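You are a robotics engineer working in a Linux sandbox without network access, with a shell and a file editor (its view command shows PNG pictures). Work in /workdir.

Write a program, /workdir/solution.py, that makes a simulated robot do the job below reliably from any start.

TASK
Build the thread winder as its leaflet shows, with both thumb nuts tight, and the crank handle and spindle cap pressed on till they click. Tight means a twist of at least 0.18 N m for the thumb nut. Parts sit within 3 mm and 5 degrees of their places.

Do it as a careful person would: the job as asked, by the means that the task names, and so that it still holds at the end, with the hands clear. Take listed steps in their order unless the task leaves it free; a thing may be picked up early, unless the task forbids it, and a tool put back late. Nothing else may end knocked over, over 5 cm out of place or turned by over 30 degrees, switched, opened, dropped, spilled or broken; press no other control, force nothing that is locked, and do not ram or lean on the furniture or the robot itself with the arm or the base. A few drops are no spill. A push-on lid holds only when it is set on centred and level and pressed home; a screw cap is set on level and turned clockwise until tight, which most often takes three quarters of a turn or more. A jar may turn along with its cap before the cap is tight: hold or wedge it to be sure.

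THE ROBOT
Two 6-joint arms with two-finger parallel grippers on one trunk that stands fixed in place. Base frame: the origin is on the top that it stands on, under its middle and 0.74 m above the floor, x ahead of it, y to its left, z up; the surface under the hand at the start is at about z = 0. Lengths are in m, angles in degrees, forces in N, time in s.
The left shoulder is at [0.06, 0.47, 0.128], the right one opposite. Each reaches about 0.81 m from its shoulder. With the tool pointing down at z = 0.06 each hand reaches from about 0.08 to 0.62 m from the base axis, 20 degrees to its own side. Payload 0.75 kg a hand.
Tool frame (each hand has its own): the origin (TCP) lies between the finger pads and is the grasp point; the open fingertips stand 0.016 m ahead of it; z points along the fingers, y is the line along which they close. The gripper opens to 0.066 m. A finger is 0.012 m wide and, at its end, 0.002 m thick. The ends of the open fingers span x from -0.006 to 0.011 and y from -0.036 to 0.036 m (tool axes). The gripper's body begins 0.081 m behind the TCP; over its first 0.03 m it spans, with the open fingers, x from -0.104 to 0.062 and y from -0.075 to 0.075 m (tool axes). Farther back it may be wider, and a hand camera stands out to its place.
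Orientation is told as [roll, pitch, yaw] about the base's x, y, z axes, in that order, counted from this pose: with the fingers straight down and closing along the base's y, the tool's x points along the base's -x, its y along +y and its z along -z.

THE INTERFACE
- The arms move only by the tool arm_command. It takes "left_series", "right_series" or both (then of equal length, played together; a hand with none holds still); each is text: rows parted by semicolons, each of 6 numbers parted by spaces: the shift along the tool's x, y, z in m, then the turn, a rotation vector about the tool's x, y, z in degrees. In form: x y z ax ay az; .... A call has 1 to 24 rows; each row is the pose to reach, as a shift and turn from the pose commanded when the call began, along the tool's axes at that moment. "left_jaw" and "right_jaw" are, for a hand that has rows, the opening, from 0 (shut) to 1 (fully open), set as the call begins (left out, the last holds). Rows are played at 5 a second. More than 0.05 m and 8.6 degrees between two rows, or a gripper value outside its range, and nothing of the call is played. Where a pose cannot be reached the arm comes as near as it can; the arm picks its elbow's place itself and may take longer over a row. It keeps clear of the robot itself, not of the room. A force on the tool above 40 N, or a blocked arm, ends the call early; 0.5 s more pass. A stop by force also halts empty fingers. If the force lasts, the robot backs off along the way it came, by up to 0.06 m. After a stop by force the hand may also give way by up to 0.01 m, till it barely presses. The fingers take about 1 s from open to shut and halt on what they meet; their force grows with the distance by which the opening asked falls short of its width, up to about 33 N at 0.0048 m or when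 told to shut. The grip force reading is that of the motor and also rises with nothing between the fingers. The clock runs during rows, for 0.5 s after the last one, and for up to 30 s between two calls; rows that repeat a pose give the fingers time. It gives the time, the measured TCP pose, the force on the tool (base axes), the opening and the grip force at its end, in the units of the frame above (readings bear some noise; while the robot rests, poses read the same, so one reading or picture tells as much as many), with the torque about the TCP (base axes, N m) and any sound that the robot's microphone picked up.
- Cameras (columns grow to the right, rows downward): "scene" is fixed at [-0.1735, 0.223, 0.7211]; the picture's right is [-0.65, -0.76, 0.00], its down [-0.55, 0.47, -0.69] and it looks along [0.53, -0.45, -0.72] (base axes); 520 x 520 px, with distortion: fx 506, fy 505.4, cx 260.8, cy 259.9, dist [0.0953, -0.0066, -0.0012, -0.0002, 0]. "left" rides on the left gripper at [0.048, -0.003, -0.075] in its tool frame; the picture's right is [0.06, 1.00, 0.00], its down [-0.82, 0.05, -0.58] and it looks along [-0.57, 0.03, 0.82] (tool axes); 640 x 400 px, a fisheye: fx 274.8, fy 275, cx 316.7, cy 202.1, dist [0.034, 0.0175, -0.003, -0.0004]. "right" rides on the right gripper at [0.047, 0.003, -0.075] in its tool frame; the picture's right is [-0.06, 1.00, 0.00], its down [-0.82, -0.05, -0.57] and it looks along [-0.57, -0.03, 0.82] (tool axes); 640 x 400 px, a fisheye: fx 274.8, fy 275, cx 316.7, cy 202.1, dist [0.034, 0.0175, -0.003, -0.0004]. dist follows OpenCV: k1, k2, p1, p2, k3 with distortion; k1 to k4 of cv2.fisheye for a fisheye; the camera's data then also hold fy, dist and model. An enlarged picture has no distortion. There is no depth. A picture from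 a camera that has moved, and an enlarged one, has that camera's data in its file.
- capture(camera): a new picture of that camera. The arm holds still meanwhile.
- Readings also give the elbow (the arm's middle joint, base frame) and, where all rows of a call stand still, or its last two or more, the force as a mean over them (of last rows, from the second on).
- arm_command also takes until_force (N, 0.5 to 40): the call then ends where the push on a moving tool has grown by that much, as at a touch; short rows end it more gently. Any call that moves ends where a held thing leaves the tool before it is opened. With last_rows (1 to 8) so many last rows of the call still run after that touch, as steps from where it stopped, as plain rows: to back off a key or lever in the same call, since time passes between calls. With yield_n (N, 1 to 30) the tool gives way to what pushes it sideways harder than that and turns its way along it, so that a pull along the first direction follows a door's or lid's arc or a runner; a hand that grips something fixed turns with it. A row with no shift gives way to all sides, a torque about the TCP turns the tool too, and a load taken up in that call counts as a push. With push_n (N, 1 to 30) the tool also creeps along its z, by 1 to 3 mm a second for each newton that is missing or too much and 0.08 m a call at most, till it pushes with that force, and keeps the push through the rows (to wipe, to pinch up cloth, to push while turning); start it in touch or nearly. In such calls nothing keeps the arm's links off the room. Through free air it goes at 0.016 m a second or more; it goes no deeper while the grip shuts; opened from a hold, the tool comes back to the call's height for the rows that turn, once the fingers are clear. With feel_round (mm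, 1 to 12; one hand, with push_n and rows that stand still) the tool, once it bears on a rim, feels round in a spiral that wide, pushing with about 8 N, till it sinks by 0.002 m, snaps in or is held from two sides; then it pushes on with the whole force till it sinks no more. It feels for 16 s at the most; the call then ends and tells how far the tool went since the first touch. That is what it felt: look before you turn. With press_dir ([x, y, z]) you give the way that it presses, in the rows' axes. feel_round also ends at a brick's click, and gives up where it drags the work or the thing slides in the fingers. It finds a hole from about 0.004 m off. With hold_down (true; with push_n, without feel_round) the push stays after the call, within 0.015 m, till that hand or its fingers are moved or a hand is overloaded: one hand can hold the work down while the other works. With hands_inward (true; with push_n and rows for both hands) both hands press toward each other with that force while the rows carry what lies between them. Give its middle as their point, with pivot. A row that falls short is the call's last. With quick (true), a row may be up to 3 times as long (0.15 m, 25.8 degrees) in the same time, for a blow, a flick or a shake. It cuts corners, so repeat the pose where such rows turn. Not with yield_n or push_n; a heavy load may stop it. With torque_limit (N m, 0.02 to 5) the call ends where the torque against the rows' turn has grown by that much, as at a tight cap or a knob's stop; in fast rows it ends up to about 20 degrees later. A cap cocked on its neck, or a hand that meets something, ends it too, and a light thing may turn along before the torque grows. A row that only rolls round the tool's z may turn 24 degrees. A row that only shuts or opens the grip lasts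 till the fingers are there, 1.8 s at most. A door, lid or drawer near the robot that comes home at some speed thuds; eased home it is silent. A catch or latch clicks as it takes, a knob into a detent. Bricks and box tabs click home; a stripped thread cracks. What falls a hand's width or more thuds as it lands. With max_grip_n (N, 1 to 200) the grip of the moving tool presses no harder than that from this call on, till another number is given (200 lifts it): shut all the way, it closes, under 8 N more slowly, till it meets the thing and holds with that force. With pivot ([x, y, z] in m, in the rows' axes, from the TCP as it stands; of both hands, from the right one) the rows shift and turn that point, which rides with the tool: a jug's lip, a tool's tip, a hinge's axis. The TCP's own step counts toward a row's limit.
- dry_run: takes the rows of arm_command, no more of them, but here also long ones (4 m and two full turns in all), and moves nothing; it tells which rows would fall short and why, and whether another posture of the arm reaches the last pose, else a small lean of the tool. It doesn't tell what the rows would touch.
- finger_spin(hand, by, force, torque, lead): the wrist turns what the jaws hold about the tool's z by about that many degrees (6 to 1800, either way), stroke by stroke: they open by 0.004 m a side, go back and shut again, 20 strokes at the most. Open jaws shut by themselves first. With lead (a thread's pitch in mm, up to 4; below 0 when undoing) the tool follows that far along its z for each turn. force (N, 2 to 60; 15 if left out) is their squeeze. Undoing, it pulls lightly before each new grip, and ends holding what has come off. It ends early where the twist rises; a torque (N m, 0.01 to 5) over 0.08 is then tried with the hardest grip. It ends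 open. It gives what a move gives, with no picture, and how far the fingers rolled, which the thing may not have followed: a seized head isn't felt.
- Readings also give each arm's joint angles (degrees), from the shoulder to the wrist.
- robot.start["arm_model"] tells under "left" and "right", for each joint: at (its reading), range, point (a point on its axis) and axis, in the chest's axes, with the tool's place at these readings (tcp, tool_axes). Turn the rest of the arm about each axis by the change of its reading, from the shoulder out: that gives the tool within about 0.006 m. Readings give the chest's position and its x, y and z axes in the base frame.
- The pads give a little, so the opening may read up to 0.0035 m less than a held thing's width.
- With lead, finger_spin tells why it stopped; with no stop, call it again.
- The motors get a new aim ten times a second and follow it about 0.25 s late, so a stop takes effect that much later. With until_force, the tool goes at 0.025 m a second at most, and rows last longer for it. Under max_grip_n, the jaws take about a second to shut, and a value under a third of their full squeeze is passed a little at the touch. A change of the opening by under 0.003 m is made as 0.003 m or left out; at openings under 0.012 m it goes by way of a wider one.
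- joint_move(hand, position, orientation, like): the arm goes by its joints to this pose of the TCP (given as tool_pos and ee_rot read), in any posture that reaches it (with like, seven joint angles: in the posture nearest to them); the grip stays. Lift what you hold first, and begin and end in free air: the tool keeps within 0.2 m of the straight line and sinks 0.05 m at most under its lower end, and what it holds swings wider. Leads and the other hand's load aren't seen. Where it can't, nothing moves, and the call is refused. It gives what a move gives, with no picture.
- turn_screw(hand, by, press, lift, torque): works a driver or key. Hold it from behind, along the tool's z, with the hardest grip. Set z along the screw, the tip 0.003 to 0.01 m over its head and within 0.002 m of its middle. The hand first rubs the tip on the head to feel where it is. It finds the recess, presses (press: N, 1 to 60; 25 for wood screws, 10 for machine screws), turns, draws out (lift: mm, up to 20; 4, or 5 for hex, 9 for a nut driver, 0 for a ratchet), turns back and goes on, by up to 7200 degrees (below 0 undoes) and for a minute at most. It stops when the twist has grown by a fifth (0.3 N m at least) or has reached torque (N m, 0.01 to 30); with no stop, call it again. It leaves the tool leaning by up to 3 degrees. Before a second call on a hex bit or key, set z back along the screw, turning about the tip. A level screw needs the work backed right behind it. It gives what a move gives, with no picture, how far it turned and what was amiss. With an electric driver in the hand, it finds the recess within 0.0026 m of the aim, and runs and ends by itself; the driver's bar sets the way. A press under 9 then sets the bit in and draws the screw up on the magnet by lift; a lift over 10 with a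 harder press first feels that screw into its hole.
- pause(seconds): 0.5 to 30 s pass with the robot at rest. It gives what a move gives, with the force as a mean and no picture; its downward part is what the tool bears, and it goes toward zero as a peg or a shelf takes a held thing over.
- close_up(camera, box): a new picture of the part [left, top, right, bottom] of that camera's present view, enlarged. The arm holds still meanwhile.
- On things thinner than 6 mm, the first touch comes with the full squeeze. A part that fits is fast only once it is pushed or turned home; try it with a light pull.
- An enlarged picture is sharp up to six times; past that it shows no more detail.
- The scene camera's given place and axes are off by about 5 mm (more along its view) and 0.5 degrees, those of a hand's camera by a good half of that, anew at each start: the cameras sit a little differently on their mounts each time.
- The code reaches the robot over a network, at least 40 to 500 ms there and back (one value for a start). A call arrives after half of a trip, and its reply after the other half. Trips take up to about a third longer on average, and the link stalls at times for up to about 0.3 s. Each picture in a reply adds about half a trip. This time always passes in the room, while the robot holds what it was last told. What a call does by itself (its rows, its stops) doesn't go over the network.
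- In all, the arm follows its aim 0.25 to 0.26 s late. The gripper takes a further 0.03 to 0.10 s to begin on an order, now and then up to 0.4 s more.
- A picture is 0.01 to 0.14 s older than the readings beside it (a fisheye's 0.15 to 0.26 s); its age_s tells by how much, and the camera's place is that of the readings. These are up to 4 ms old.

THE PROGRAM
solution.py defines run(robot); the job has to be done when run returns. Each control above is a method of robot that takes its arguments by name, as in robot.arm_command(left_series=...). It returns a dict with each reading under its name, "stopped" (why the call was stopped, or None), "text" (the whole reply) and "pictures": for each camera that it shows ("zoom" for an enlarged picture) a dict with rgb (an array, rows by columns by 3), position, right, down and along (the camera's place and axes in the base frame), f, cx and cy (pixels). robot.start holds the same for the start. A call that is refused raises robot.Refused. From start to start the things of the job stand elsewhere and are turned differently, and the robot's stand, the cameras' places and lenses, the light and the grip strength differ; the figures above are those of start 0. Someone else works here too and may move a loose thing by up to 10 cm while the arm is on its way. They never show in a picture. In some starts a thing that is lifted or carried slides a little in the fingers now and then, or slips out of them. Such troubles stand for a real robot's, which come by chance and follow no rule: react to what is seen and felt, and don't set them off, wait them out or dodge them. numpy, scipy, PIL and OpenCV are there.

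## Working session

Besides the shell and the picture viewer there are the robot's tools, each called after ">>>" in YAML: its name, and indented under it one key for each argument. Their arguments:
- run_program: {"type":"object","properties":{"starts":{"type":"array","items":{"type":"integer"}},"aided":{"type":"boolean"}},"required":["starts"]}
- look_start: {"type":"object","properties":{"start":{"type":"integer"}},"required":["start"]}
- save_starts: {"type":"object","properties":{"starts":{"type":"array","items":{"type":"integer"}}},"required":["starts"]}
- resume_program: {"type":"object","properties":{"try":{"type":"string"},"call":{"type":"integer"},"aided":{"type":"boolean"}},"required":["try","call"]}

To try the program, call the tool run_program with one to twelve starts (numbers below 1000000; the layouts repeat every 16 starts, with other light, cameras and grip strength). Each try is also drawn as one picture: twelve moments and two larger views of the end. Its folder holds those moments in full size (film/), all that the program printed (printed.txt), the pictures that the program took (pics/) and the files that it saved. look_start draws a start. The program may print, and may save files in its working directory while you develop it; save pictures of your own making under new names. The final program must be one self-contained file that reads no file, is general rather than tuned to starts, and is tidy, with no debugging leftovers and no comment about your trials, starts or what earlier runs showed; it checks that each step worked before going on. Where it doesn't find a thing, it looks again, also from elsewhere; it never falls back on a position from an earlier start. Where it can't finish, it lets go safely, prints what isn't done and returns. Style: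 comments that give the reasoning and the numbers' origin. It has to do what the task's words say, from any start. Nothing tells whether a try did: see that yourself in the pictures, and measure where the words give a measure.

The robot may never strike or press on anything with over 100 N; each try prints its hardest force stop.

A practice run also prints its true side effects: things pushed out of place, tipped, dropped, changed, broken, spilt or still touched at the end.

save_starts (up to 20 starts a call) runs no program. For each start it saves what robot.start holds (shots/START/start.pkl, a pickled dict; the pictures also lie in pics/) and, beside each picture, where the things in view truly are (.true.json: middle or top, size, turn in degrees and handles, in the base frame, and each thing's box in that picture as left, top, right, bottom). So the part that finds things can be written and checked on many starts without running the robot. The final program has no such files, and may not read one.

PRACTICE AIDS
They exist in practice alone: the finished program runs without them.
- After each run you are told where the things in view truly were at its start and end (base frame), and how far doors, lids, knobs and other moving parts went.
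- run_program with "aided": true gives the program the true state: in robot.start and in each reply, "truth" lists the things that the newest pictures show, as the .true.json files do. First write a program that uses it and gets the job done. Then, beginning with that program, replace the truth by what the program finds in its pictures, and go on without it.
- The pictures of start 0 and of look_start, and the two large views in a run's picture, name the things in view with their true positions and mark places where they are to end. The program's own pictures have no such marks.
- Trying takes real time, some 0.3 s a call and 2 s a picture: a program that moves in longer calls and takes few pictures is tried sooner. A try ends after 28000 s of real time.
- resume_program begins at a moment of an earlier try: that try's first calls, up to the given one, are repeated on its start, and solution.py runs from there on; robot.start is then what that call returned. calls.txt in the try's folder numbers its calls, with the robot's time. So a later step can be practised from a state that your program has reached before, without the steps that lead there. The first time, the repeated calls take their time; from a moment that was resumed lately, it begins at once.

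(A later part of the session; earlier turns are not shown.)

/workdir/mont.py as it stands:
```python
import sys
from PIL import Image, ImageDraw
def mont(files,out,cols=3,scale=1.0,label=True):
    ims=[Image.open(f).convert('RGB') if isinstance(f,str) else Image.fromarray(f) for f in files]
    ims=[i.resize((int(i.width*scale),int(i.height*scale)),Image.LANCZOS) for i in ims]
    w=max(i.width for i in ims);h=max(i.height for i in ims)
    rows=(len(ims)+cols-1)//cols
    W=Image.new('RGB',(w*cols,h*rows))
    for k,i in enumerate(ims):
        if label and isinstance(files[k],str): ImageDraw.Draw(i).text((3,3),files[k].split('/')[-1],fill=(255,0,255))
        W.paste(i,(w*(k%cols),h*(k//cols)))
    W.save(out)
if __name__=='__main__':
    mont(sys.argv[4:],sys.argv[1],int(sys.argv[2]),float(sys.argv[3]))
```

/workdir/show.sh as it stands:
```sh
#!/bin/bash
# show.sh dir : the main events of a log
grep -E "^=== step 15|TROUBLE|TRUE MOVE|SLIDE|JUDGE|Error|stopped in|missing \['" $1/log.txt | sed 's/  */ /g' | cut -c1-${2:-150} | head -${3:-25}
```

>>> run_program:
  starts: [90,91,92,93,94,95,96,97,98,99,100,101]
  aided: true

```text
start 90: the program ran to its end; ended at 1668 s after 938 calls; force stops 0; side effects: none; picture: runs/045_start90/film.png
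truly, at the start (base frame, m): winder base middle [0.267, -0.218, 0.033], turned -83.0 degrees; large red gear middle [0.107, -0.067, 0.026], turned -71.0 degrees; white gear middle [0.369, 0.011, 0.006], turned -101.0 degrees; green spindle gear middle [0.44, 0.088, 0.05], turned -115.0 degrees; bridge plate middle [0.396, -0.193, 0.014], turned -90.0 degrees; spacer sleeve middle [0.441, 0.035, 0.009], turned -100.0 degrees; spacer sleeve middle [0.463, -0.071, 0.009], turned -116.0 degrees; empty yellow core middle [0.303, -0.437, 0.031], turned -66.0 degrees; thread guide middle [0.374, -0.354, 0.036], turned -121.0 degrees; tension disc middle [0.457, -0.261, 0.005], turned -81.0 degrees; tension disc middle [0.441, -0.344, 0.005], turned -55.0 degrees; teal thread spool middle [0.406, -0.513, 0.046], turned -72.0 degrees; thumb nut middle [0.456, -0.133, 0.007], turned 87.0 degrees; thumb nut middle [0.458, -0.192, 0.007], turned 98.0 degrees; crank handle middle [0.201, -0.462, 0.019], turned -123.0 degrees; spindle cap middle [0.259, -0.496, 0.008], turned 102.0 degrees
truly, at the end (base frame, m): winder base middle [0.267, -0.218, 0.033], turned -83.0 degrees; large red gear middle [0.256, -0.135, 0.044], turned 0.0 degrees; white gear middle [0.264, -0.195, 0.024], turned 109.0 degrees; green spindle gear middle [0.269, -0.237, 0.068], turned -128.0 degrees; bridge plate middle [0.261, -0.178, 0.037], turned -83.0 degrees; spacer sleeve middle [0.249, -0.081, 0.024], turned 148.0 degrees; spacer sleeve middle [0.274, -0.274, 0.024], turned -33.0 degrees; empty yellow core middle [0.269, -0.237, 0.076], turned -28.0 degrees; thread guide middle [0.237, -0.312, 0.052], turned 98.0 degrees; tension disc middle [0.249, -0.353, 0.03], turned 122.0 degrees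; tension disc middle [0.249, -0.353, 0.021], turned 119.0 degrees; teal thread spool middle [0.313, -0.337, 0.062], turned -49.0 degrees; thumb nut middle [0.249, -0.082, 0.047], turned -172.0 degrees; thumb nut middle [0.274, -0.275, 0.047], turned -17.0 degrees; crank handle middle [0.254, -0.117, 0.078], turned -85.0 degrees; spindle cap middle [0.269, -0.237, 0.116], turned 140.0 degrees
all in place

start 91: the program ran to its end; ended at 1602 s after 945 calls; force stops 0; side effects: none; picture: runs/045_start91/film.png
truly, at the start (base frame, m): winder base middle [0.224, -0.249, 0.033], turned -94.0 degrees; large red gear middle [0.162, -0.01, 0.026], turned -79.0 degrees; white gear middle [0.342, 0.007, 0.006], turned -105.0 degrees; green spindle gear middle [0.454, 0.081, 0.05], turned -82.0 degrees; bridge plate middle [0.366, -0.233, 0.014], turned -94.0 degrees; spacer sleeve middle [0.462, 0.006, 0.009], turned -56.0 degrees; spacer sleeve middle [0.414, -0.066, 0.009], turned -125.0 degrees; empty yellow core middle [0.258, -0.447, 0.031], turned -85.0 degrees; thread guide middle [0.424, -0.389, 0.036], turned -68.0 degrees; tension disc middle [0.446, -0.234, 0.005], turned -105.0 degrees; tension disc middle [0.353, -0.421, 0.005], turned -83.0 degrees; teal thread spool middle [0.333, -0.514, 0.046], turned -81.0 degrees; thumb nut middle [0.332, -0.07, 0.007], turned 98.0 degrees; thumb nut middle [0.429, -0.164, 0.007], turned 98.0 degrees; crank handle middle [0.207, -0.478, 0.019], turned -103.0 degrees; spindle cap middle [0.196, -0.541, 0.008], turned 61.0 degrees
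truly, at the end (base frame, m): winder base middle [0.224, -0.249, 0.033], turned -94.0 degrees; large red gear middle [0.23, -0.166, 0.044], turned -131.0 degrees; white gear middle [0.226, -0.226, 0.024], turned 97.0 degrees; green spindle gear middle [0.223, -0.268, 0.068], turned -78.0 degrees; bridge plate middle [0.227, -0.209, 0.037], turned -94.0 degrees; spacer sleeve middle [0.22, -0.306, 0.024], turned -16.0 degrees; spacer sleeve middle [0.234, -0.112, 0.024], turned -101.0 degrees; empty yellow core middle [0.223, -0.268, 0.076], turned -28.0 degrees; thread guide middle [0.176, -0.335, 0.052], turned 85.0 degrees; tension disc middle [0.179, -0.378, 0.03], turned 115.0 degrees; tension disc middle [0.179, -0.378, 0.021], turned -73.0 degrees; teal thread spool middle [0.245, -0.375, 0.062], turned -41.0 degrees; thumb nut middle [0.234, -0.112, 0.047], turned 46.0 degrees; thumb nut middle [0.22, -0.306, 0.047], turned -27.0 degrees; crank handle middle [0.231, -0.148, 0.078], turned -94.0 degrees; spindle cap middle [0.223, -0.268, 0.116], turned 157.0 degrees
sleeve: the sleeve is not where it should be
bridge: the bridge slipped out of the fingers
all in place

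start 92: the program ran to its end; ended at 1811 s after 1064 calls; force stops 0; side effects: none; picture: runs/045_start92/film.png
truly, at the start (base frame, m): winder base middle [0.266, -0.23, 0.033], turned -94.0 degrees; large red gear middle [0.241, -0.007, 0.026], turned -88.0 degrees; white gear middle [0.389, -0.048, 0.006], turned -110.0 degrees; green spindle gear middle [0.49, 0.038, 0.05], turned -101.0 degrees; bridge plate middle [0.378, -0.206, 0.014], turned -90.0 degrees; spacer sleeve middle [0.427, 0.041, 0.009], turned -68.0 degrees; spacer sleeve middle [0.379, 0.023, 0.009], turned -102.0 degrees; empty yellow core middle [0.267, -0.426, 0.031], turned -62.0 degrees; thread guide middle [0.409, -0.416, 0.036], turned -82.0 degrees; tension disc middle [0.456, -0.273, 0.005], turned -86.0 degrees; tension disc middle [0.454, -0.409, 0.005], turned -111.0 degrees; teal thread spool middle [0.368, -0.529, 0.046], turned -53.0 degrees; thumb nut middle [0.44, -0.152, 0.007], turned 74.0 degrees; thumb nut middle [0.46, -0.214, 0.007], turned 92.0 degrees; crank handle middle [0.21, -0.443, 0.019], turned -111.0 degrees; spindle cap middle [0.32, -0.458, 0.008], turned 103.0 degrees
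truly, at the end (base frame, m): winder base middle [0.266, -0.23, 0.033], turned -94.0 degrees; large red gear middle [0.271, -0.148, 0.044], turned -86.0 degrees; white gear middle [0.267, -0.207, 0.024], turned 97.0 degrees; green spindle gear middle [0.265, -0.25, 0.068], turned 101.0 degrees; bridge plate middle [0.268, -0.19, 0.037], turned -94.0 degrees; spacer sleeve middle [0.262, -0.287, 0.024], turned -57.0 degrees; spacer sleeve middle [0.275, -0.093, 0.024], turned 150.0 degrees; empty yellow core middle [0.265, -0.25, 0.076], turned -35.0 degrees; thread guide middle [0.218, -0.317, 0.052], turned 85.0 degrees; tension disc middle [0.221, -0.359, 0.03], turned 106.0 degrees; tension disc middle [0.221, -0.359, 0.021], turned 36.0 degrees; teal thread spool middle [0.288, -0.356, 0.062], turned -12.0 degrees; thumb nut middle [0.275, -0.093, 0.047], turned -172.0 degrees; thumb nut middle [0.262, -0.288, 0.047], turned -36.0 degrees; crank handle middle [0.273, -0.129, 0.078], turned -96.0 degrees; spindle cap middle [0.265, -0.25, 0.116], turned 146.0 degrees
all in place

start 93: the program ran to its end; ended at 1771 s after 989 calls; force stops 0; side effects: none; picture: runs/045_start93/film.png
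truly, at the start (base frame, m): winder base middle [0.238, -0.231, 0.033], turned -71.0 degrees; large red gear middle [0.166, 0.026, 0.026], turned -108.0 degrees; white gear middle [0.36, -0.019, 0.006], turned -83.0 degrees; green spindle gear middle [0.474, 0.068, 0.05], turned -108.0 degrees; bridge plate middle [0.39, -0.185, 0.014], turned -90.0 degrees; spacer sleeve middle [0.356, 0.064, 0.009], turned -107.0 degrees; spacer sleeve middle [0.417, -0.026, 0.009], turned -87.0 degrees; empty yellow core middle [0.282, -0.432, 0.031], turned -65.0 degrees; thread guide middle [0.458, -0.405, 0.036], turned -102.0 degrees; tension disc middle [0.456, -0.28, 0.005], turned -92.0 degrees; tension disc middle [0.343, -0.469, 0.005], turned -123.0 degrees; teal thread spool middle [0.419, -0.482, 0.046], turned -94.0 degrees; thumb nut middle [0.462, -0.157, 0.007], turned 85.0 degrees; thumb nut middle [0.408, -0.326, 0.007], turned 73.0 degrees; crank handle middle [0.203, -0.469, 0.019], turned -88.0 degrees; spindle cap middle [0.376, -0.415, 0.008], turned 77.0 degrees
truly, at the end (base frame, m): winder base middle [0.238, -0.231, 0.033], turned -71.0 degrees; large red gear middle [0.212, -0.153, 0.044], turned -49.0 degrees; white gear middle [0.231, -0.21, 0.024], turned -150.0 degrees; green spindle gear middle [0.244, -0.25, 0.068], turned -86.0 degrees; bridge plate middle [0.226, -0.193, 0.037], turned -71.0 degrees; spacer sleeve middle [0.194, -0.101, 0.024], turned 76.0 degrees; spacer sleeve middle [0.257, -0.286, 0.024], turned -26.0 degrees; empty yellow core middle [0.245, -0.25, 0.076], turned -32.0 degrees; thread guide middle [0.227, -0.33, 0.052], turned -73.0 degrees; tension disc middle [0.247, -0.367, 0.03], turned 107.0 degrees; tension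 disc middle [0.247, -0.368, 0.021], turned -150.0 degrees; teal thread spool middle [0.307, -0.339, 0.062], turned -61.0 degrees; thumb nut middle [0.257, -0.286, 0.047], turned -19.0 degrees; thumb nut middle [0.194, -0.102, 0.047], turned 118.0 degrees; crank handle middle [0.206, -0.135, 0.078], turned -72.0 degrees; spindle cap middle [0.244, -0.25, 0.116], turned 158.0 degrees
thumb nut: the thumb nut slipped out of the fingers
thread guide: the fingers do not get at the thread guide
all in place

start 94: the program ran to its end; ended at 1568 s after 948 calls; force stops 0; side effects: none; picture: runs/045_start94/film.png
truly, at the start (base frame, m): winder base middle [0.223, -0.222, 0.033], turned -103.0 degrees; large red gear middle [0.141, 0.027, 0.026], turned -102.0 degrees; white gear middle [0.291, 0.028, 0.006], turned -59.0 degrees; green spindle gear middle [0.426, 0.08, 0.05], turned -72.0 degrees; bridge plate middle [0.381, -0.194, 0.014], turned -81.0 degrees; spacer sleeve middle [0.391, 0.011, 0.009], turned -83.0 degrees; spacer sleeve middle [0.454, -0.058, 0.009], turned -92.0 degrees; empty yellow core middle [0.258, -0.429, 0.031], turned -71.0 degrees; thread guide middle [0.379, -0.451, 0.036], turned -114.0 degrees; tension disc middle [0.455, -0.293, 0.005], turned -94.0 degrees; tension disc middle [0.459, -0.244, 0.005], turned -93.0 degrees; teal thread spool middle [0.371, -0.363, 0.046], turned -81.0 degrees; thumb nut middle [0.456, -0.139, 0.007], turned 99.0 degrees; thumb nut middle [0.452, -0.192, 0.007], turned 85.0 degrees; crank handle middle [0.183, -0.458, 0.019], turned -95.0 degrees; spindle cap middle [0.278, -0.532, 0.008], turned 88.0 degrees
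truly, at the end (base frame, m): winder base middle [0.223, -0.222, 0.033], turned -103.0 degrees; large red gear middle [0.242, -0.141, 0.044], turned -66.0 degrees; white gear middle [0.228, -0.2, 0.024], turned 133.0 degrees; green spindle gear middle [0.218, -0.241, 0.068], turned -58.0 degrees; bridge plate middle [0.232, -0.184, 0.037], turned -103.0 degrees; spacer sleeve middle [0.254, -0.088, 0.024], turned 174.0 degrees; spacer sleeve middle [0.21, -0.278, 0.024], turned -38.0 degrees; empty yellow core middle [0.218, -0.241, 0.076], turned -22.0 degrees; thread guide middle [0.162, -0.3, 0.052], turned -102.0 degrees; tension disc middle [0.158, -0.342, 0.021], turned 162.0 degrees; tension disc middle [0.158, -0.342, 0.03], turned 88.0 degrees; teal thread spool middle [0.224, -0.349, 0.062], turned -66.0 degrees; thumb nut middle [0.21, -0.278, 0.047], turned -77.0 degrees; thumb nut middle [0.254, -0.089, 0.047], turned -20.0 degrees; crank handle middle [0.246, -0.123, 0.078], turned -103.0 degrees; spindle cap middle [0.218, -0.241, 0.116], turned 148.0 degrees
all in place

start 95: the program ran to its end; ended at 1509 s after 886 calls; force stops 0; side effects: none; picture: runs/045_start95/film.png
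truly, at the start (base frame, m): winder base middle [0.22, -0.22, 0.033], turned -108.0 degrees; large red gear middle [0.243, 0.033, 0.026], turned -104.0 degrees; white gear middle [0.39, -0.025, 0.006], turned -99.0 degrees; green spindle gear middle [0.407, 0.046, 0.05], turned -103.0 degrees; bridge plate middle [0.376, -0.251, 0.014], turned -85.0 degrees; spacer sleeve middle [0.473, 0.024, 0.009], turned -89.0 degrees; spacer sleeve middle [0.454, -0.077, 0.009], turned -91.0 degrees; empty yellow core middle [0.233, -0.422, 0.031], turned -68.0 degrees; thread guide middle [0.354, -0.437, 0.036], turned -98.0 degrees; tension disc middle [0.454, -0.264, 0.005], turned -79.0 degrees; tension disc middle [0.455, -0.315, 0.005], turned -86.0 degrees; teal thread spool middle [0.411, -0.421, 0.046], turned -95.0 degrees; thumb nut middle [0.382, -0.095, 0.007], turned 115.0 degrees; thumb nut middle [0.44, -0.123, 0.007], turned 108.0 degrees; crank handle middle [0.204, -0.497, 0.019], turned -76.0 degrees; spindle cap middle [0.33, -0.489, 0.008], turned 66.0 degrees
truly, at the end (base frame, m): winder base middle [0.22, -0.22, 0.033], turned -108.0 degrees; large red gear middle [0.245, -0.141, 0.044], turned -115.0 degrees; white gear middle [0.227, -0.198, 0.024], turned 106.0 degrees; green spindle gear middle [0.214, -0.238, 0.068], turned -92.0 degrees; bridge plate middle [0.231, -0.181, 0.037], turned -108.0 degrees; spacer sleeve middle [0.202, -0.274, 0.024], turned -91.0 degrees; spacer sleeve middle [0.262, -0.089, 0.024], turned -109.0 degrees; empty yellow core middle [0.214, -0.238, 0.076], turned -26.0 degrees; thread guide middle [0.152, -0.292, 0.052], turned -108.0 degrees; tension disc middle [0.145, -0.334, 0.021], turned 83.0 degrees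; tension disc middle [0.145, -0.334, 0.03], turned -133.0 degrees; teal thread spool middle [0.21, -0.347, 0.062], turned -69.0 degrees; thumb nut middle [0.262, -0.089, 0.047], turned 126.0 degrees; thumb nut middle [0.202, -0.274, 0.047], turned 65.0 degrees; crank handle middle [0.251, -0.123, 0.078], turned -109.0 degrees; spindle cap middle [0.214, -0.238, 0.116], turned -103.0 degrees
all in place

start 96: the program ran to its end; ended at 1885 s after 965 calls; force stops 0; side effects: none; picture: runs/045_start96/film.png
truly, at the start (base frame, m): winder base middle [0.246, -0.223, 0.033], turned -101.0 degrees; large red gear middle [0.157, 0.03, 0.026], turned -95.0 degrees; white gear middle [0.327, 0.009, 0.006], turned -65.0 degrees; green spindle gear middle [0.442, 0.055, 0.05], turned -77.0 degrees; bridge plate middle [0.389, -0.218, 0.014], turned -87.0 degrees; spacer sleeve middle [0.363, -0.074, 0.009], turned -73.0 degrees; spacer sleeve middle [0.388, 0.004, 0.009], turned -67.0 degrees; empty yellow core middle [0.266, -0.422, 0.031], turned -99.0 degrees; thread guide middle [0.365, -0.382, 0.036], turned -119.0 degrees; tension disc middle [0.454, -0.262, 0.005], turned -91.0 degrees; tension disc middle [0.375, -0.466, 0.005], turned -123.0 degrees; teal thread spool middle [0.452, -0.486, 0.046], turned -101.0 degrees; thumb nut middle [0.411, -0.051, 0.007], turned 81.0 degrees; thumb nut middle [0.452, -0.197, 0.007], turned 90.0 degrees; crank handle middle [0.217, -0.508, 0.019], turned -63.0 degrees; spindle cap middle [0.197, -0.446, 0.008], turned 108.0 degrees
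truly, at the end (base frame, m): winder base middle [0.246, -0.223, 0.033], turned -101.0 degrees; large red gear middle [0.263, -0.141, 0.044], turned -46.0 degrees; white gear middle [0.251, -0.2, 0.024], turned 134.0 degrees; green spindle gear middle [0.242, -0.242, 0.068], turned -87.0 degrees; bridge plate middle [0.254, -0.183, 0.037], turned -102.0 degrees; spacer sleeve middle [0.273, -0.088, 0.024], turned -56.0 degrees; spacer sleeve middle [0.235, -0.279, 0.024], turned -52.0 degrees; empty yellow core middle [0.243, -0.242, 0.076], turned -67.0 degrees; thread guide middle [0.188, -0.302, 0.052], turned 79.0 degrees; tension disc middle [0.185, -0.345, 0.03], turned 90.0 degrees; tension disc middle [0.185, -0.345, 0.021], turned 75.0 degrees; teal thread spool middle [0.252, -0.35, 0.062], turned -25.0 degrees; thumb nut middle [0.273, -0.088, 0.047], turned 37.0 degrees; thumb nut middle [0.235, -0.279, 0.047], turned -24.0 degrees; crank handle middle [0.267, -0.123, 0.078], turned -103.0 degrees; spindle cap middle [0.242, -0.242, 0.116], turned 126.0 degrees
crank: the crank is not where it should be
all in place

start 97: the program ran to its end; ended at 1552 s after 855 calls; force stops 0; side effects: none; picture: runs/045_start97/film.png
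truly, at the start (base frame, m): winder base middle [0.232, -0.229, 0.033], turned -86.0 degrees; large red gear middle [0.237, 0.024, 0.026], turned -104.0 degrees; white gear middle [0.374, 0.034, 0.006], turned -97.0 degrees; green spindle gear middle [0.447, 0.041, 0.05], turned -57.0 degrees; bridge plate middle [0.355, -0.206, 0.014], turned -91.0 degrees; spacer sleeve middle [0.372, -0.061, 0.009], turned -96.0 degrees; spacer sleeve middle [0.453, -0.026, 0.009], turned -95.0 degrees; empty yellow core middle [0.388, -0.411, 0.031], turned -66.0 degrees; thread guide middle [0.329, -0.429, 0.036], turned -60.0 degrees; tension disc middle [0.393, -0.352, 0.005], turned -89.0 degrees; tension disc middle [0.439, -0.303, 0.005], turned -105.0 degrees; teal thread spool middle [0.34, -0.535, 0.046], turned -123.0 degrees; thumb nut middle [0.414, -0.104, 0.007], turned 96.0 degrees; thumb nut middle [0.456, -0.207, 0.007], turned 106.0 degrees; crank handle middle [0.115, -0.337, 0.019], turned -62.0 degrees; spindle cap middle [0.262, -0.494, 0.008], turned 117.0 degrees
truly, at the end (base frame, m): winder base middle [0.232, -0.229, 0.033], turned -86.0 degrees; large red gear middle [0.226, -0.147, 0.044], turned -125.0 degrees; white gear middle [0.23, -0.207, 0.024], turned 132.0 degrees; green spindle gear middle [0.233, -0.249, 0.068], turned -74.0 degrees; bridge plate middle [0.229, -0.19, 0.037], turned -86.0 degrees; spacer sleeve middle [0.236, -0.286, 0.024], turned -74.0 degrees; empty yellow core middle [0.233, -0.249, 0.076], turned -30.0 degrees; thread guide middle [0.197, -0.322, 0.052], turned 95.0 degrees; tension disc middle [0.206, -0.363, 0.021], turned -128.0 degrees; tension disc middle [0.206, -0.363, 0.03], turned 141.0 degrees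; teal thread spool middle [0.271, -0.351, 0.062], turned -69.0 degrees; thumb nut middle [0.222, -0.093, 0.047], turned 47.0 degrees; thumb nut middle [0.236, -0.287, 0.047], turned -10.0 degrees; crank handle middle [0.224, -0.128, 0.078], turned -85.0 degrees; spindle cap middle [0.233, -0.249, 0.116], turned 167.0 degrees; wooden rest middle [0.355, -0.206, 0.005], turned -91.0 degrees
all in place

start 98: the program ran to its end; ended at 1655 s after 1014 calls; force stops 0; side effects: none; picture: runs/045_start98/film.png
truly, at the start (base frame, m): winder base middle [0.25, -0.224, 0.033], turned -82.0 degrees; large red gear middle [0.239, 0.011, 0.026], turned -89.0 degrees; white gear middle [0.361, 0.005, 0.006], turned -87.0 degrees; green spindle gear middle [0.431, 0.037, 0.05], turned -97.0 degrees; bridge plate middle [0.381, -0.154, 0.014], turned -91.0 degrees; spacer sleeve middle [0.442, -0.032, 0.009], turned -100.0 degrees; spacer sleeve middle [0.473, -0.086, 0.009], turned -97.0 degrees; empty yellow core middle [0.317, -0.421, 0.031], turned -110.0 degrees; thread guide middle [0.341, -0.495, 0.036], turned -82.0 degrees; tension disc middle [0.395, -0.373, 0.005], turned -95.0 degrees; tension disc middle [0.433, -0.313, 0.005], turned -97.0 degrees; teal thread spool middle [0.464, -0.412, 0.046], turned -82.0 degrees; thumb nut middle [0.468, -0.125, 0.007], turned 88.0 degrees; thumb nut middle [0.457, -0.194, 0.007], turned 104.0 degrees; crank handle middle [0.197, -0.502, 0.019], turned -86.0 degrees; spindle cap middle [0.263, -0.465, 0.008], turned 91.0 degrees
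truly, at the end (base frame, m): winder base middle [0.25, -0.224, 0.033], turned -81.0 degrees; large red gear middle [0.238, -0.142, 0.044], turned -44.0 degrees; white gear middle [0.247, -0.202, 0.024], turned 110.0 degrees; green spindle gear middle [0.253, -0.244, 0.068], turned -95.0 degrees; bridge plate middle [0.245, -0.184, 0.037], turned -82.0 degrees; spacer sleeve middle [0.23, -0.089, 0.024], turned -107.0 degrees; spacer sleeve middle [0.259, -0.281, 0.024], turned -89.0 degrees; empty yellow core middle [0.253, -0.244, 0.076], turned -72.0 degrees; thread guide middle [0.222, -0.319, 0.052], turned 97.0 degrees; tension disc middle [0.235, -0.36, 0.021], turned 138.0 degrees; tension disc middle [0.235, -0.36, 0.03], turned -163.0 degrees; teal thread spool middle [0.298, -0.342, 0.062], turned -13.0 degrees; thumb nut middle [0.259, -0.281, 0.047], turned -30.0 degrees; thumb nut middle [0.23, -0.089, 0.047], turned 128.0 degrees; crank handle middle [0.235, -0.124, 0.078], turned -83.0 degrees; spindle cap middle [0.253, -0.244, 0.116], turned 129.0 degrees
red gear: the red gear is not where it should be
all in place

start 99: the program ran to its end; ended at 551 s after 273 calls; force stops 0; side effects: none; picture: runs/045_start99/film.png
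truly, at the start (base frame, m): winder base middle [0.243, -0.222, 0.033], turned -79.0 degrees; large red gear middle [0.212, 0.0, 0.026], turned -92.0 degrees; white gear middle [0.326, 0.007, 0.006], turned -70.0 degrees; green spindle gear middle [0.463, 0.077, 0.05], turned -59.0 degrees; bridge plate middle [0.399, -0.163, 0.014], turned -88.0 degrees; spacer sleeve middle [0.443, 0.008, 0.009], turned -127.0 degrees; spacer sleeve middle [0.478, -0.071, 0.009], turned -88.0 degrees; empty yellow core middle [0.194, -0.469, 0.031], turned -69.0 degrees; thread guide middle [0.409, -0.462, 0.036], turned -76.0 degrees; tension disc middle [0.467, -0.251, 0.005], turned -77.0 degrees; tension disc middle [0.469, -0.402, 0.005], turned -98.0 degrees; teal thread spool middle [0.379, -0.342, 0.046], turned -54.0 degrees; thumb nut middle [0.464, -0.15, 0.007], turned 81.0 degrees; thumb nut middle [0.472, -0.197, 0.007], turned 87.0 degrees; crank handle middle [0.339, -0.505, 0.019], turned -125.0 degrees; spindle cap middle [0.315, -0.43, 0.008], turned 52.0 degrees
truly, at the end (base frame, m): winder base middle [0.243, -0.222, 0.033], turned -79.0 degrees; large red gear middle [0.228, -0.14, 0.044], turned -102.0 degrees; white gear middle [0.326, 0.007, 0.006], turned -70.0 degrees; green spindle gear middle [0.247, -0.241, 0.068], turned -65.0 degrees; bridge plate middle [0.399, -0.163, 0.014], turned -88.0 degrees; spacer sleeve middle [0.443, 0.008, 0.009], turned -127.0 degrees; spacer sleeve middle [0.478, -0.071, 0.009], turned -88.0 degrees; empty yellow core middle [0.194, -0.469, 0.031], turned -69.0 degrees; thread guide middle [0.409, -0.462, 0.036], turned -76.0 degrees; tension disc middle [0.467, -0.251, 0.005], turned -77.0 degrees; tension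 disc middle [0.469, -0.402, 0.005], turned -98.0 degrees; teal thread spool middle [0.379, -0.342, 0.046], turned -54.0 degrees; thumb nut middle [0.464, -0.15, 0.007], turned 81.0 degrees; thumb nut middle [0.472, -0.197, 0.007], turned 87.0 degrees; crank handle middle [0.339, -0.505, 0.019], turned -125.0 degrees; spindle cap middle [0.315, -0.43, 0.008], turned 52.0 degrees
white gear: no white gear is to be seen
white gear: the white gear is not where it should be
white gear: the white gear is not where it should be
white gear: the white gear is not where it should be
white gear: the white gear is not where it should be
failed File "solution.py", line 1636, in mount
    raise Trouble(f"the {name} could not be mounted")
<run_path>.Trouble: the white gear could not be mounted

white gear [-186.7  124.8  -17.8] yaw 0; sleeve [-50.5 239.9 -16. ] yaw 0; sleeve [-161.4  259.1  -16. ] yaw 0; bridge [ 11.4 164.  -23.1] yaw -9; thumb nut [108.6 230.3 -40.6] yaw 0; thumb nut [-38.8 229.2 -40.6] yaw 0; core [212.9 -95.6 -43.8] yaw 0; crank [391.8  26.5 -58.8] yaw -46; cap [ 197.7   30.6 -107.3] yaw 0; tension disc [ 87.  223.2 -16. ] yaw 0; tension disc [ 87.  223.2 -25. ] yaw 0; thread guide [176.6 158.9 -16. ] yaw 3; spool [ 18.5  79.7 -16. ] yaw 0

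start 100: the program ran to its end; ended at 1571 s after 912 calls; force stops 0; side effects: none; picture: runs/045_start100/film.png
truly, at the start (base frame, m): winder base middle [0.259, -0.235, 0.033], turned -95.0 degrees; large red gear middle [0.213, -0.01, 0.026], turned -105.0 degrees; white gear middle [0.388, 0.006, 0.006], turned -82.0 degrees; green spindle gear middle [0.469, 0.069, 0.05], turned -88.0 degrees; bridge plate middle [0.389, -0.2, 0.014], turned -86.0 degrees; spacer sleeve middle [0.453, -0.009, 0.009], turned -83.0 degrees; spacer sleeve middle [0.33, -0.028, 0.009], turned -56.0 degrees; empty yellow core middle [0.294, -0.457, 0.031], turned -91.0 degrees; thread guide middle [0.421, -0.404, 0.036], turned -55.0 degrees; tension disc middle [0.374, -0.357, 0.005], turned -105.0 degrees; tension disc middle [0.45, -0.34, 0.005], turned -96.0 degrees; teal thread spool middle [0.401, -0.487, 0.046], turned -80.0 degrees; thumb nut middle [0.453, -0.119, 0.007], turned 92.0 degrees; thumb nut middle [0.462, -0.188, 0.007], turned 88.0 degrees; crank handle middle [0.229, -0.479, 0.019], turned -70.0 degrees; spindle cap middle [0.365, -0.413, 0.008], turned 80.0 degrees
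truly, at the end (base frame, m): winder base middle [0.26, -0.235, 0.033], turned -95.0 degrees; large red gear middle [0.266, -0.153, 0.044], turned -118.0 degrees; white gear middle [0.262, -0.212, 0.024], turned 119.0 degrees; green spindle gear middle [0.258, -0.255, 0.068], turned -80.0 degrees; bridge plate middle [0.263, -0.195, 0.037], turned -95.0 degrees; spacer sleeve middle [0.255, -0.292, 0.024], turned -72.0 degrees; spacer sleeve middle [0.271, -0.098, 0.024], turned -30.0 degrees; empty yellow core middle [0.258, -0.254, 0.076], turned -36.0 degrees; thread guide middle [0.21, -0.321, 0.052], turned 86.0 degrees; tension disc middle [0.213, -0.363, 0.021], turned -124.0 degrees; tension disc middle [0.213, -0.364, 0.03], turned -40.0 degrees; teal thread spool middle [0.279, -0.361, 0.062], turned -54.0 degrees; thumb nut middle [0.271, -0.099, 0.047], turned -45.0 degrees; thumb nut middle [0.255, -0.292, 0.047], turned -12.0 degrees; crank handle middle [0.268, -0.134, 0.078], turned -94.0 degrees; spindle cap middle [0.258, -0.255, 0.116], turned 106.0 degrees
all in place

start 101: the program ran to its end; ended at 1534 s after 968 calls; force stops 0; side effects: none; picture: runs/045_start101/film.png
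truly, at the start (base frame, m): winder base middle [0.238, -0.233, 0.033], turned -95.0 degrees; large red gear middle [0.231, 0.021, 0.026], turned -97.0 degrees; white gear middle [0.389, -0.024, 0.006], turned -114.0 degrees; green spindle gear middle [0.373, 0.077, 0.05], turned -86.0 degrees; bridge plate middle [0.371, -0.196, 0.014], turned -92.0 degrees; spacer sleeve middle [0.461, -0.011, 0.009], turned -93.0 degrees; spacer sleeve middle [0.323, 0.022, 0.009], turned -103.0 degrees; empty yellow core middle [0.255, -0.452, 0.031], turned -92.0 degrees; thread guide middle [0.353, -0.374, 0.036], turned -102.0 degrees; tension disc middle [0.44, -0.289, 0.005], turned -81.0 degrees; tension disc middle [0.383, -0.458, 0.005], turned -112.0 degrees; teal thread spool middle [0.41, -0.403, 0.046], turned -94.0 degrees; thumb nut middle [0.459, -0.131, 0.007], turned 92.0 degrees; thumb nut middle [0.448, -0.219, 0.007], turned 93.0 degrees; crank handle middle [0.186, -0.486, 0.019], turned -117.0 degrees; spindle cap middle [0.299, -0.507, 0.008], turned 79.0 degrees
truly, at the end (base frame, m): winder base middle [0.238, -0.233, 0.033], turned -95.0 degrees; large red gear middle [0.245, -0.15, 0.044], turned -103.0 degrees; white gear middle [0.24, -0.21, 0.024], turned 96.0 degrees; green spindle gear middle [0.236, -0.252, 0.068], turned -110.0 degrees; bridge plate middle [0.241, -0.192, 0.037], turned -95.0 degrees; spacer sleeve middle [0.233, -0.289, 0.024], turned -22.0 degrees; spacer sleeve middle [0.25, -0.096, 0.024], turned -77.0 degrees; empty yellow core middle [0.237, -0.252, 0.076], turned -36.0 degrees; thread guide middle [0.189, -0.318, 0.052], turned -95.0 degrees; tension disc middle [0.191, -0.361, 0.03], turned -115.0 degrees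; tension disc middle [0.191, -0.361, 0.021], turned 155.0 degrees; teal thread spool middle [0.258, -0.359, 0.062], turned -83.0 degrees; thumb nut middle [0.233, -0.29, 0.047], turned -10.0 degrees; thumb nut middle [0.25, -0.096, 0.047], turned -157.0 degrees; crank handle middle [0.246, -0.132, 0.078], turned -94.0 degrees; spindle cap middle [0.236, -0.252, 0.116], turned 136.0 degrees
all in place
```

```bash
cd /workdir; for s in 90 91 92 93 94 95 96 97 98 100 101; do echo "== $s picks $(grep -c gripped runs/045_start$s/log.txt)"; ./show.sh runs/045_start$s 130 | grep -v -E "step 15|JUDGE|SLIDE.* -[2-6]\.|28\.\] ->"; done; grep -E "candidate|missing|offsets|calib|base" runs/045_start99/log.txt | sed 's/  */ /g' | cut -c1-140 | head -48
```

```text
== 90 picks 15
== 91 picks 15
 TRUE MOVE sleeve [462. 6. 9.] -> [415. -39. 9.] call 181
 TROUBLE sleeve the sleeve is not where it should be call 183
 play 3 t 443.5 F [-0.4, 0.1, 0.9] gap 17.5 off [ 0.3 -0.05 -0.11 -0.09 0.18 -0. ] stopped in row 3 (right hand): the held thing l
 SLIDE bridge -7.1 true [0.227, -0.209, 0.037] [0.033, 0.041] in insert call 276 gap 17.5
 TROUBLE bridge the bridge slipped out of the fingers call 276
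 survey: missing ['bridge'] [('rest', 373.0, -240.0), ('leaflet', 500.0, -259.0), ('spool', 334.0, -522.0), ('core', 260.0, -453.0
== 92 picks 15
 SLIDE spool -8.5 true [0.315, -0.345, 0.118] [0.072, 0.165] in travel call 1033 gap 35.7
== 93 picks 16
 play 4 t 470.2 F [0.2, -1.0, -0.2] gap 0.0 off [-0.02 -0.1 0.31 -0.09 0.02 -0.07] stopped in row 4 (right hand): the held thing l
 SLIDE thumb nut -19.3 true [0.407, -0.327, 0.007] [0.0, 0.013] in pick call 299 gap 0.0
 TROUBLE thumb nut the thumb nut slipped out of the fingers call 299
 TROUBLE thread guide the fingers do not get at the thread guide call 925
== 94 picks 15
== 95 picks 15
== 96 picks 15
 TRUE MOVE crank [ 217. -508. 19.] -> [ 255. -434. 19.] call 707
 TROUBLE crank the crank is not where it should be call 709
== 97 picks 15
== 98 picks 15
 TRUE MOVE red gear [239. 11. 26.] -> [170. 60. 26.] call 46
 TROUBLE red gear the red gear is not where it should be call 48
== 100 picks 15
== 101 picks 16
 survey: missing ['green gear'] [('leaflet', 483.0, -185.0), ('bridge', 358.0, -187.0), ('red gear', 213.0, 28.0), ('white gear', 
 SLIDE thumb nut -7.0 true [0.234, -0.288, 0.067] [0.06, 0.074] in travel call 481 gap 25.0
 base [0.79 0.43]
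 calib share 0.79 [ 0.12 -0.46 0.87 0.49 0.26 -0.25]
 calib share 0.77 [-1.89 2.52 -0.38 -0.05 -0.07 -0.07]
 calib share 0.75 [ 0.14 0.48 -0.24 0.24 0.57 -0.1 ]
 calib share 0.78 [-0.55 -0.29 0.88 -0.09 -0.36 -0. ]
 calib share 0.80 [-2.27 1.21 -1.18 0.48 0.3 -0.03]
 offsets [ 0. 0.31 -0.41 -1.36 0.37 -0.7 ] mount [-0.05 1.03 0.65 -0.05 0.11 0.12]
 fit base 1 share 0.69 n 2557 moved [ 0.41 -0.04 -0.35 0.12 0.08 -0.03] sd [0.12 0.09 0.24 0.09 0.08 0.05]
 snap 1 base
 candidate leaflet 0.94 0.89 n 225 [ 510.24 -206.15 1.67]
 candidate bridge 0.92 0.93 n 850 [ 400.93 -165.03 10.51]
 candidate red gear 0.90 0.82 n 899 [214.95 -2.21 1.74]
 candidate white gear 0.36 0.41 n 576 [ 469.59 -405.74 -1.52]
 candidate white gear 0.35 0.39 n 549 [ 464.56 -252.27 0.62]
 candidate green gear 0.83 0.87 n 399 [466.44 74.48 0.2 ]
 candidate spool 1.00 0.71 n 536 [ 379.99 -344.24 0.46]
 candidate core 0.83 0.42 n 371 [ 438.53 -203.44 -0.25]
 candidate core 0.74 0.76 n 451 [ 194.35 -470.95 -0.79]
 candidate crank 0.83 0.80 n 484 [ 329.34 -523.13 -0.41]
 candidate cap 0.95 0.87 n 317 [ 315.2 -432.64 -0.12]
 candidate thumb nut 0.95 0.87 n 397 [ 473.56 -199.86 0.6 ]
 candidate thumb nut 0.94 0.83 n 428 [ 465.35 -152.83 0.88]
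 candidate thread guide 0.73 0.84 n 692 [ 409.99 -465.47 0.41]
 candidate tension disc 0.87 0.70 n 398 [ 470.74 -405.51 -0.16]
 candidate tension disc 0.87 0.75 n 351 [ 468.5 -253.66 0.44]
 candidate sleeve 0.85 0.81 n 330 [446.11 5.41 0.15]
 candidate sleeve 0.84 0.78 n 334 [480.35 -73.62 1.14]
 survey: missing ['white gear'] [('leaflet', 510.0, -206.0), ('bridge', 401.0, -165.0), ('red gear', 215.0, -2.0), ('green gear', 466.0, 74.
 fit base 1 share 0.71 n 4124 moved [ 0.21 -0.09 0.08 0.08 -0.02 -0.02] sd [0.1 0.07 0.2 0.09 0.08 0.04]
 snap 2 base
 candidate leaflet 0.95 0.89 n 384 [ 509.17 -205.55 3.01]
 candidate bridge 0.91 0.86 n 1773 [ 400.97 -164.91 10.45]
 candidate red gear 0.90 0.84 n 1479 [214.97 -2.17 1.6 ]
 candidate white gear 0.63 0.45 n 400 [444.28 216.02 0.59]
 candidate white gear 0.45 0.32 n 253 [580.46 226.88 -0.41]
 candidate white gear 0.42 0.26 n 240 [614.92 231.14 -0.58]
 candidate white gear 0.41 0.43 n 272 [370.51 221.76 1.01]
 candidate white gear 0.38 0.41 n 400 [511.23 234.72 -0.11]
 candidate green gear 0.84 0.75 n 937 [466.34 74.3 0.43]
 candidate spool 1.00 0.70 n 1065 [ 380.13 -344.26 0.41]
 candidate core 0.74 0.72 n 686 [ 194.24 -470.89 -0.67]
 candidate core 0.43 0.33 n 818 [ 437.17 -203.49 0.55]
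 candidate crank 0.83 0.83 n 1107 [ 329.06 -523.09 -0.17]
 candidate cap 0.95 0.89 n 710 [ 315.15 -432.57 -0.06]
 candidate thumb nut 0.94 0.84 n 827 [ 473.57 -199.7 0.59]
 candidate thumb nut 0.93 0.82 n 856 [ 465.47 -152.79 0.81]
 candidate thread guide 0.71 0.84 n 1224 [ 410.07 -465.27 0.56]
 candidate tension disc 0.88 0.72 n 633 [ 470.46 -405.57 -0.04]
```

```bash
cd /workdir; ls runs/045_start99/pics/*.png | sed -n '8,24p' | tr '\n' ' '; rm -f /tmp/a.png; python3 mont.py /tmp/a.png 3 0.7 $(ls runs/045_start99/pics/*_zoom.png | sed -n '2,10p')
```

```text
runs/045_start99/pics/021_right.png runs/045_start99/pics/026_right.png runs/045_start99/pics/031_right.png runs/045_start99/pics/035_zoom.png runs/045_start99/pics/038_zoom.png runs/045_start99/pics/042_zoom.png runs/045_start99/pics/046_zoom.png runs/045_start99/pics/049_zoom.png runs/045_start99/pics/054_zoom.png runs/045_start99/pics/058_zoom.png runs/045_start99/pics/060_zoom.png runs/045_start99/pics/064_zoom.png runs/045_start99/pics/068_zoom.png runs/045_start99/pics/074_zoom.png runs/045_start99/pics/083_right.png runs/045_start99/pics/084_zoom.png runs/045_start99/pics/102_zoom.png 
```

View /tmp/a.png

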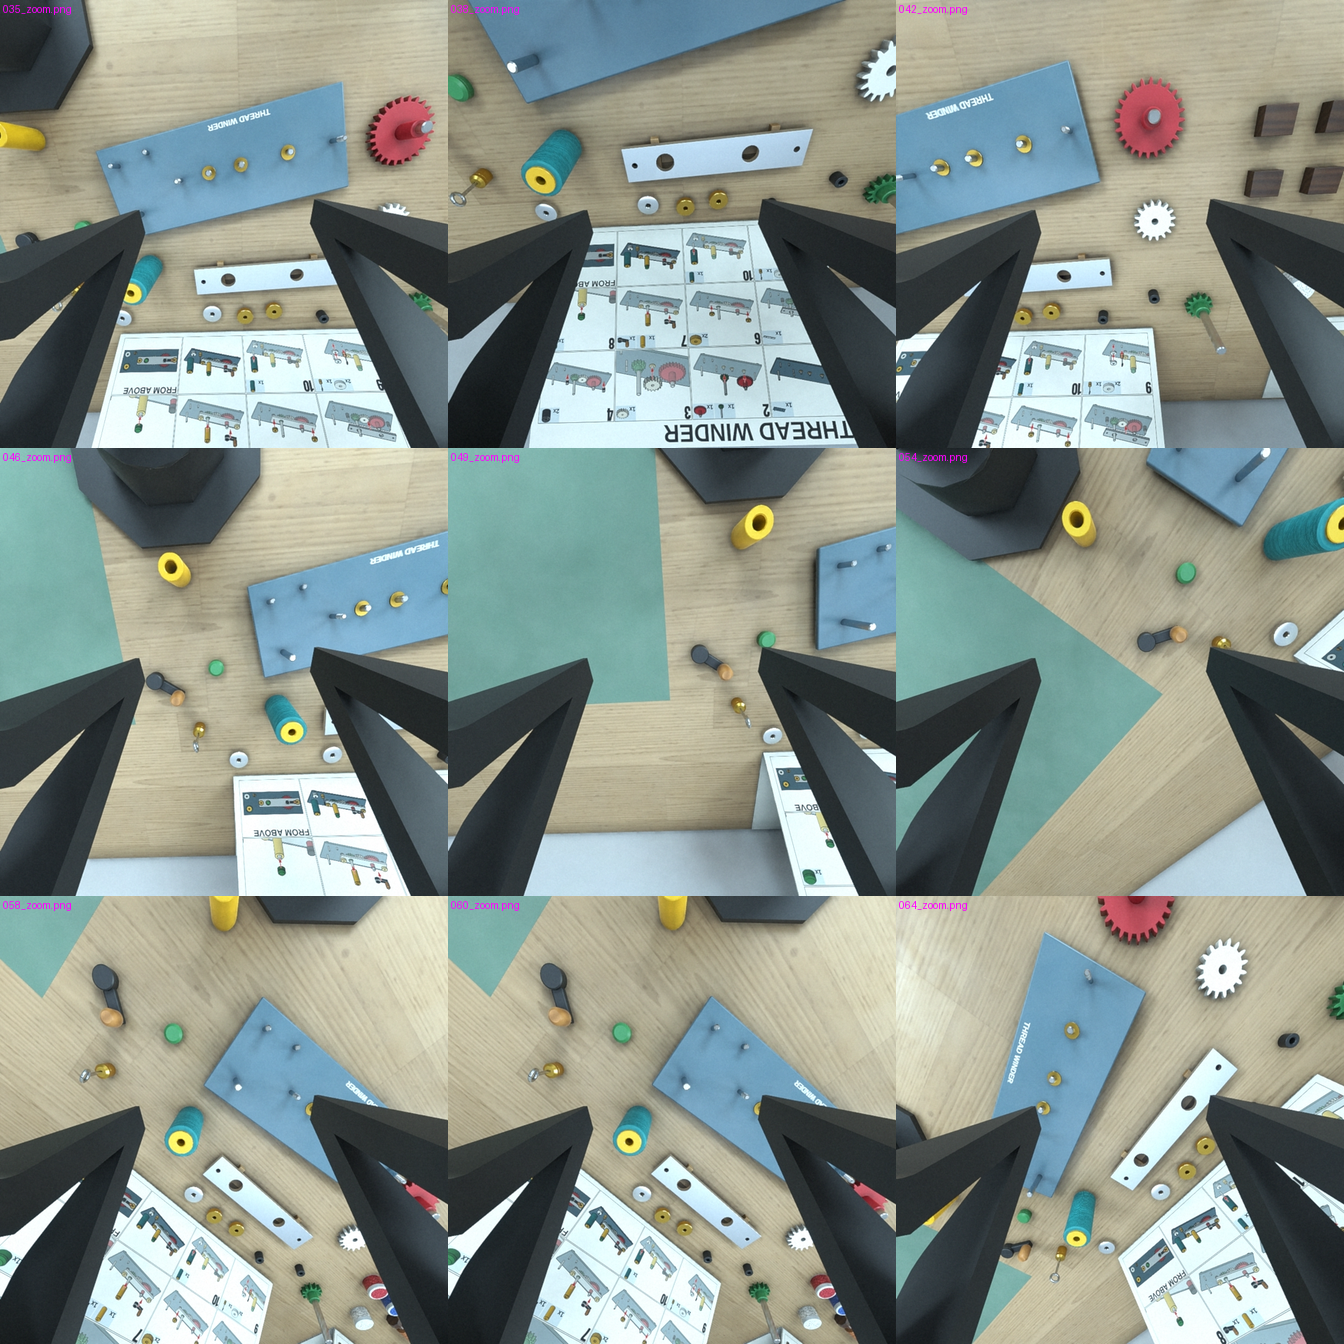

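```bash
cd /workdir; cat dev/surveys.py; ls runs/037_start48 runs/036_start40 runs/035_start32; python3 - <<'EOF'
import cv2,numpy as np
im=cv2.imread('/workdir/runs/045_start99/pics/042_zoom.png')[...,::-1]
print(im[305:320,360:365].reshape(-1,3).mean(0), im[100:150,480:520].reshape(-1,3).mean(0))
EOF
head -60 runs/045_start99/calls.txt | cut -c1-60 | tr '\n' ';'
```

```text
exec(open('/workdir/dev/load.py').read())
def survey(n):
    d=pickle.load(open(glob.glob('/workdir/runs/03[78]_start%d/survey.pkl'%n)[0],'rb'))
    def mk(x): v=View.__new__(View);v.__dict__.update(x);return v
    d['shots']=[(l,[mk(x) for x in vs],f) for l,vs,f in d['shots']]
    for l,vs,f in d['shots']:
        for v in vs: v.fingers=f
    tt=true_things(d['truth']);G=d['base']@inv(tt[0][1]);d['G']=G;d['things']=[(k,G@T) for k,T in tt]
    return d
runs/035_start32:
calls.txt
film
film.png
log.txt
pics
printed.txt
scene.pkl
solution.py

runs/036_start40:
calls.txt
film
film.png
log.txt
pics
printed.txt
scene.pkl
solution.py

runs/037_start48:
calls.txt
film
film.png
log.txt
pics
printed.txt
solution.py
survey.pkl
[249.10666667 254.6        254.52      ] [177.0855 172.0745 148.145 ]
1 1.5 s joint_move;2 2.7 s joint_move;3 3.8 s pause;4 3.9 s close_up;5 5.1 s pause;6 5.3 s capture;7 6.5 s pause;8 9.9 s joint_move;9 11.1 s pause;10 11.2 s capture;11 12.3 s pause;12 14.5 s joint_move;13 15.6 s pause;14 15.7 s capture;15 16.9 s pause;16 20.4 s joint_move;17 21.6 s pause;18 21.7 s capture;19 22.9 s pause;20 25.6 s joint_move;21 26.7 s pause;22 26.8 s capture;23 28.0 s pause;24 30.1 s joint_move;25 31.2 s pause;26 31.3 s capture;27 32.5 s pause;28 35.7 s arm_command;29 35.8 s close_up;30 37.0 s pause;31 39.6 s arm_command;32 39.8 s close_up;33 40.9 s pause;34 44.0 s arm_command;35 44.1 s close_up;36 45.3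 s pause;37 49.8 s arm_command;38 49.9 s close_up;39 51.1 s pause;40 53.8 s arm_command;41 53.9 s close_up;42 55.1 s pause;43 71.5 s arm_command;44 71.6 s close_up;45 72.8 s pause;46 77.5 s arm_command;47 77.6 s close_up;48 78.8 s pause;49 78.9 s close_up;50 80.1 s pause;51 84.8 s arm_command;52 85.0 s close_up;53 86.1 s pause;54 90.8 s arm_command;55 91.0 s close_up;56 92.1 s pause;57 115.2 s joint_move;58 116.3 s pause;59 119.2 s arm_command;60 119.3 s close_up;
```

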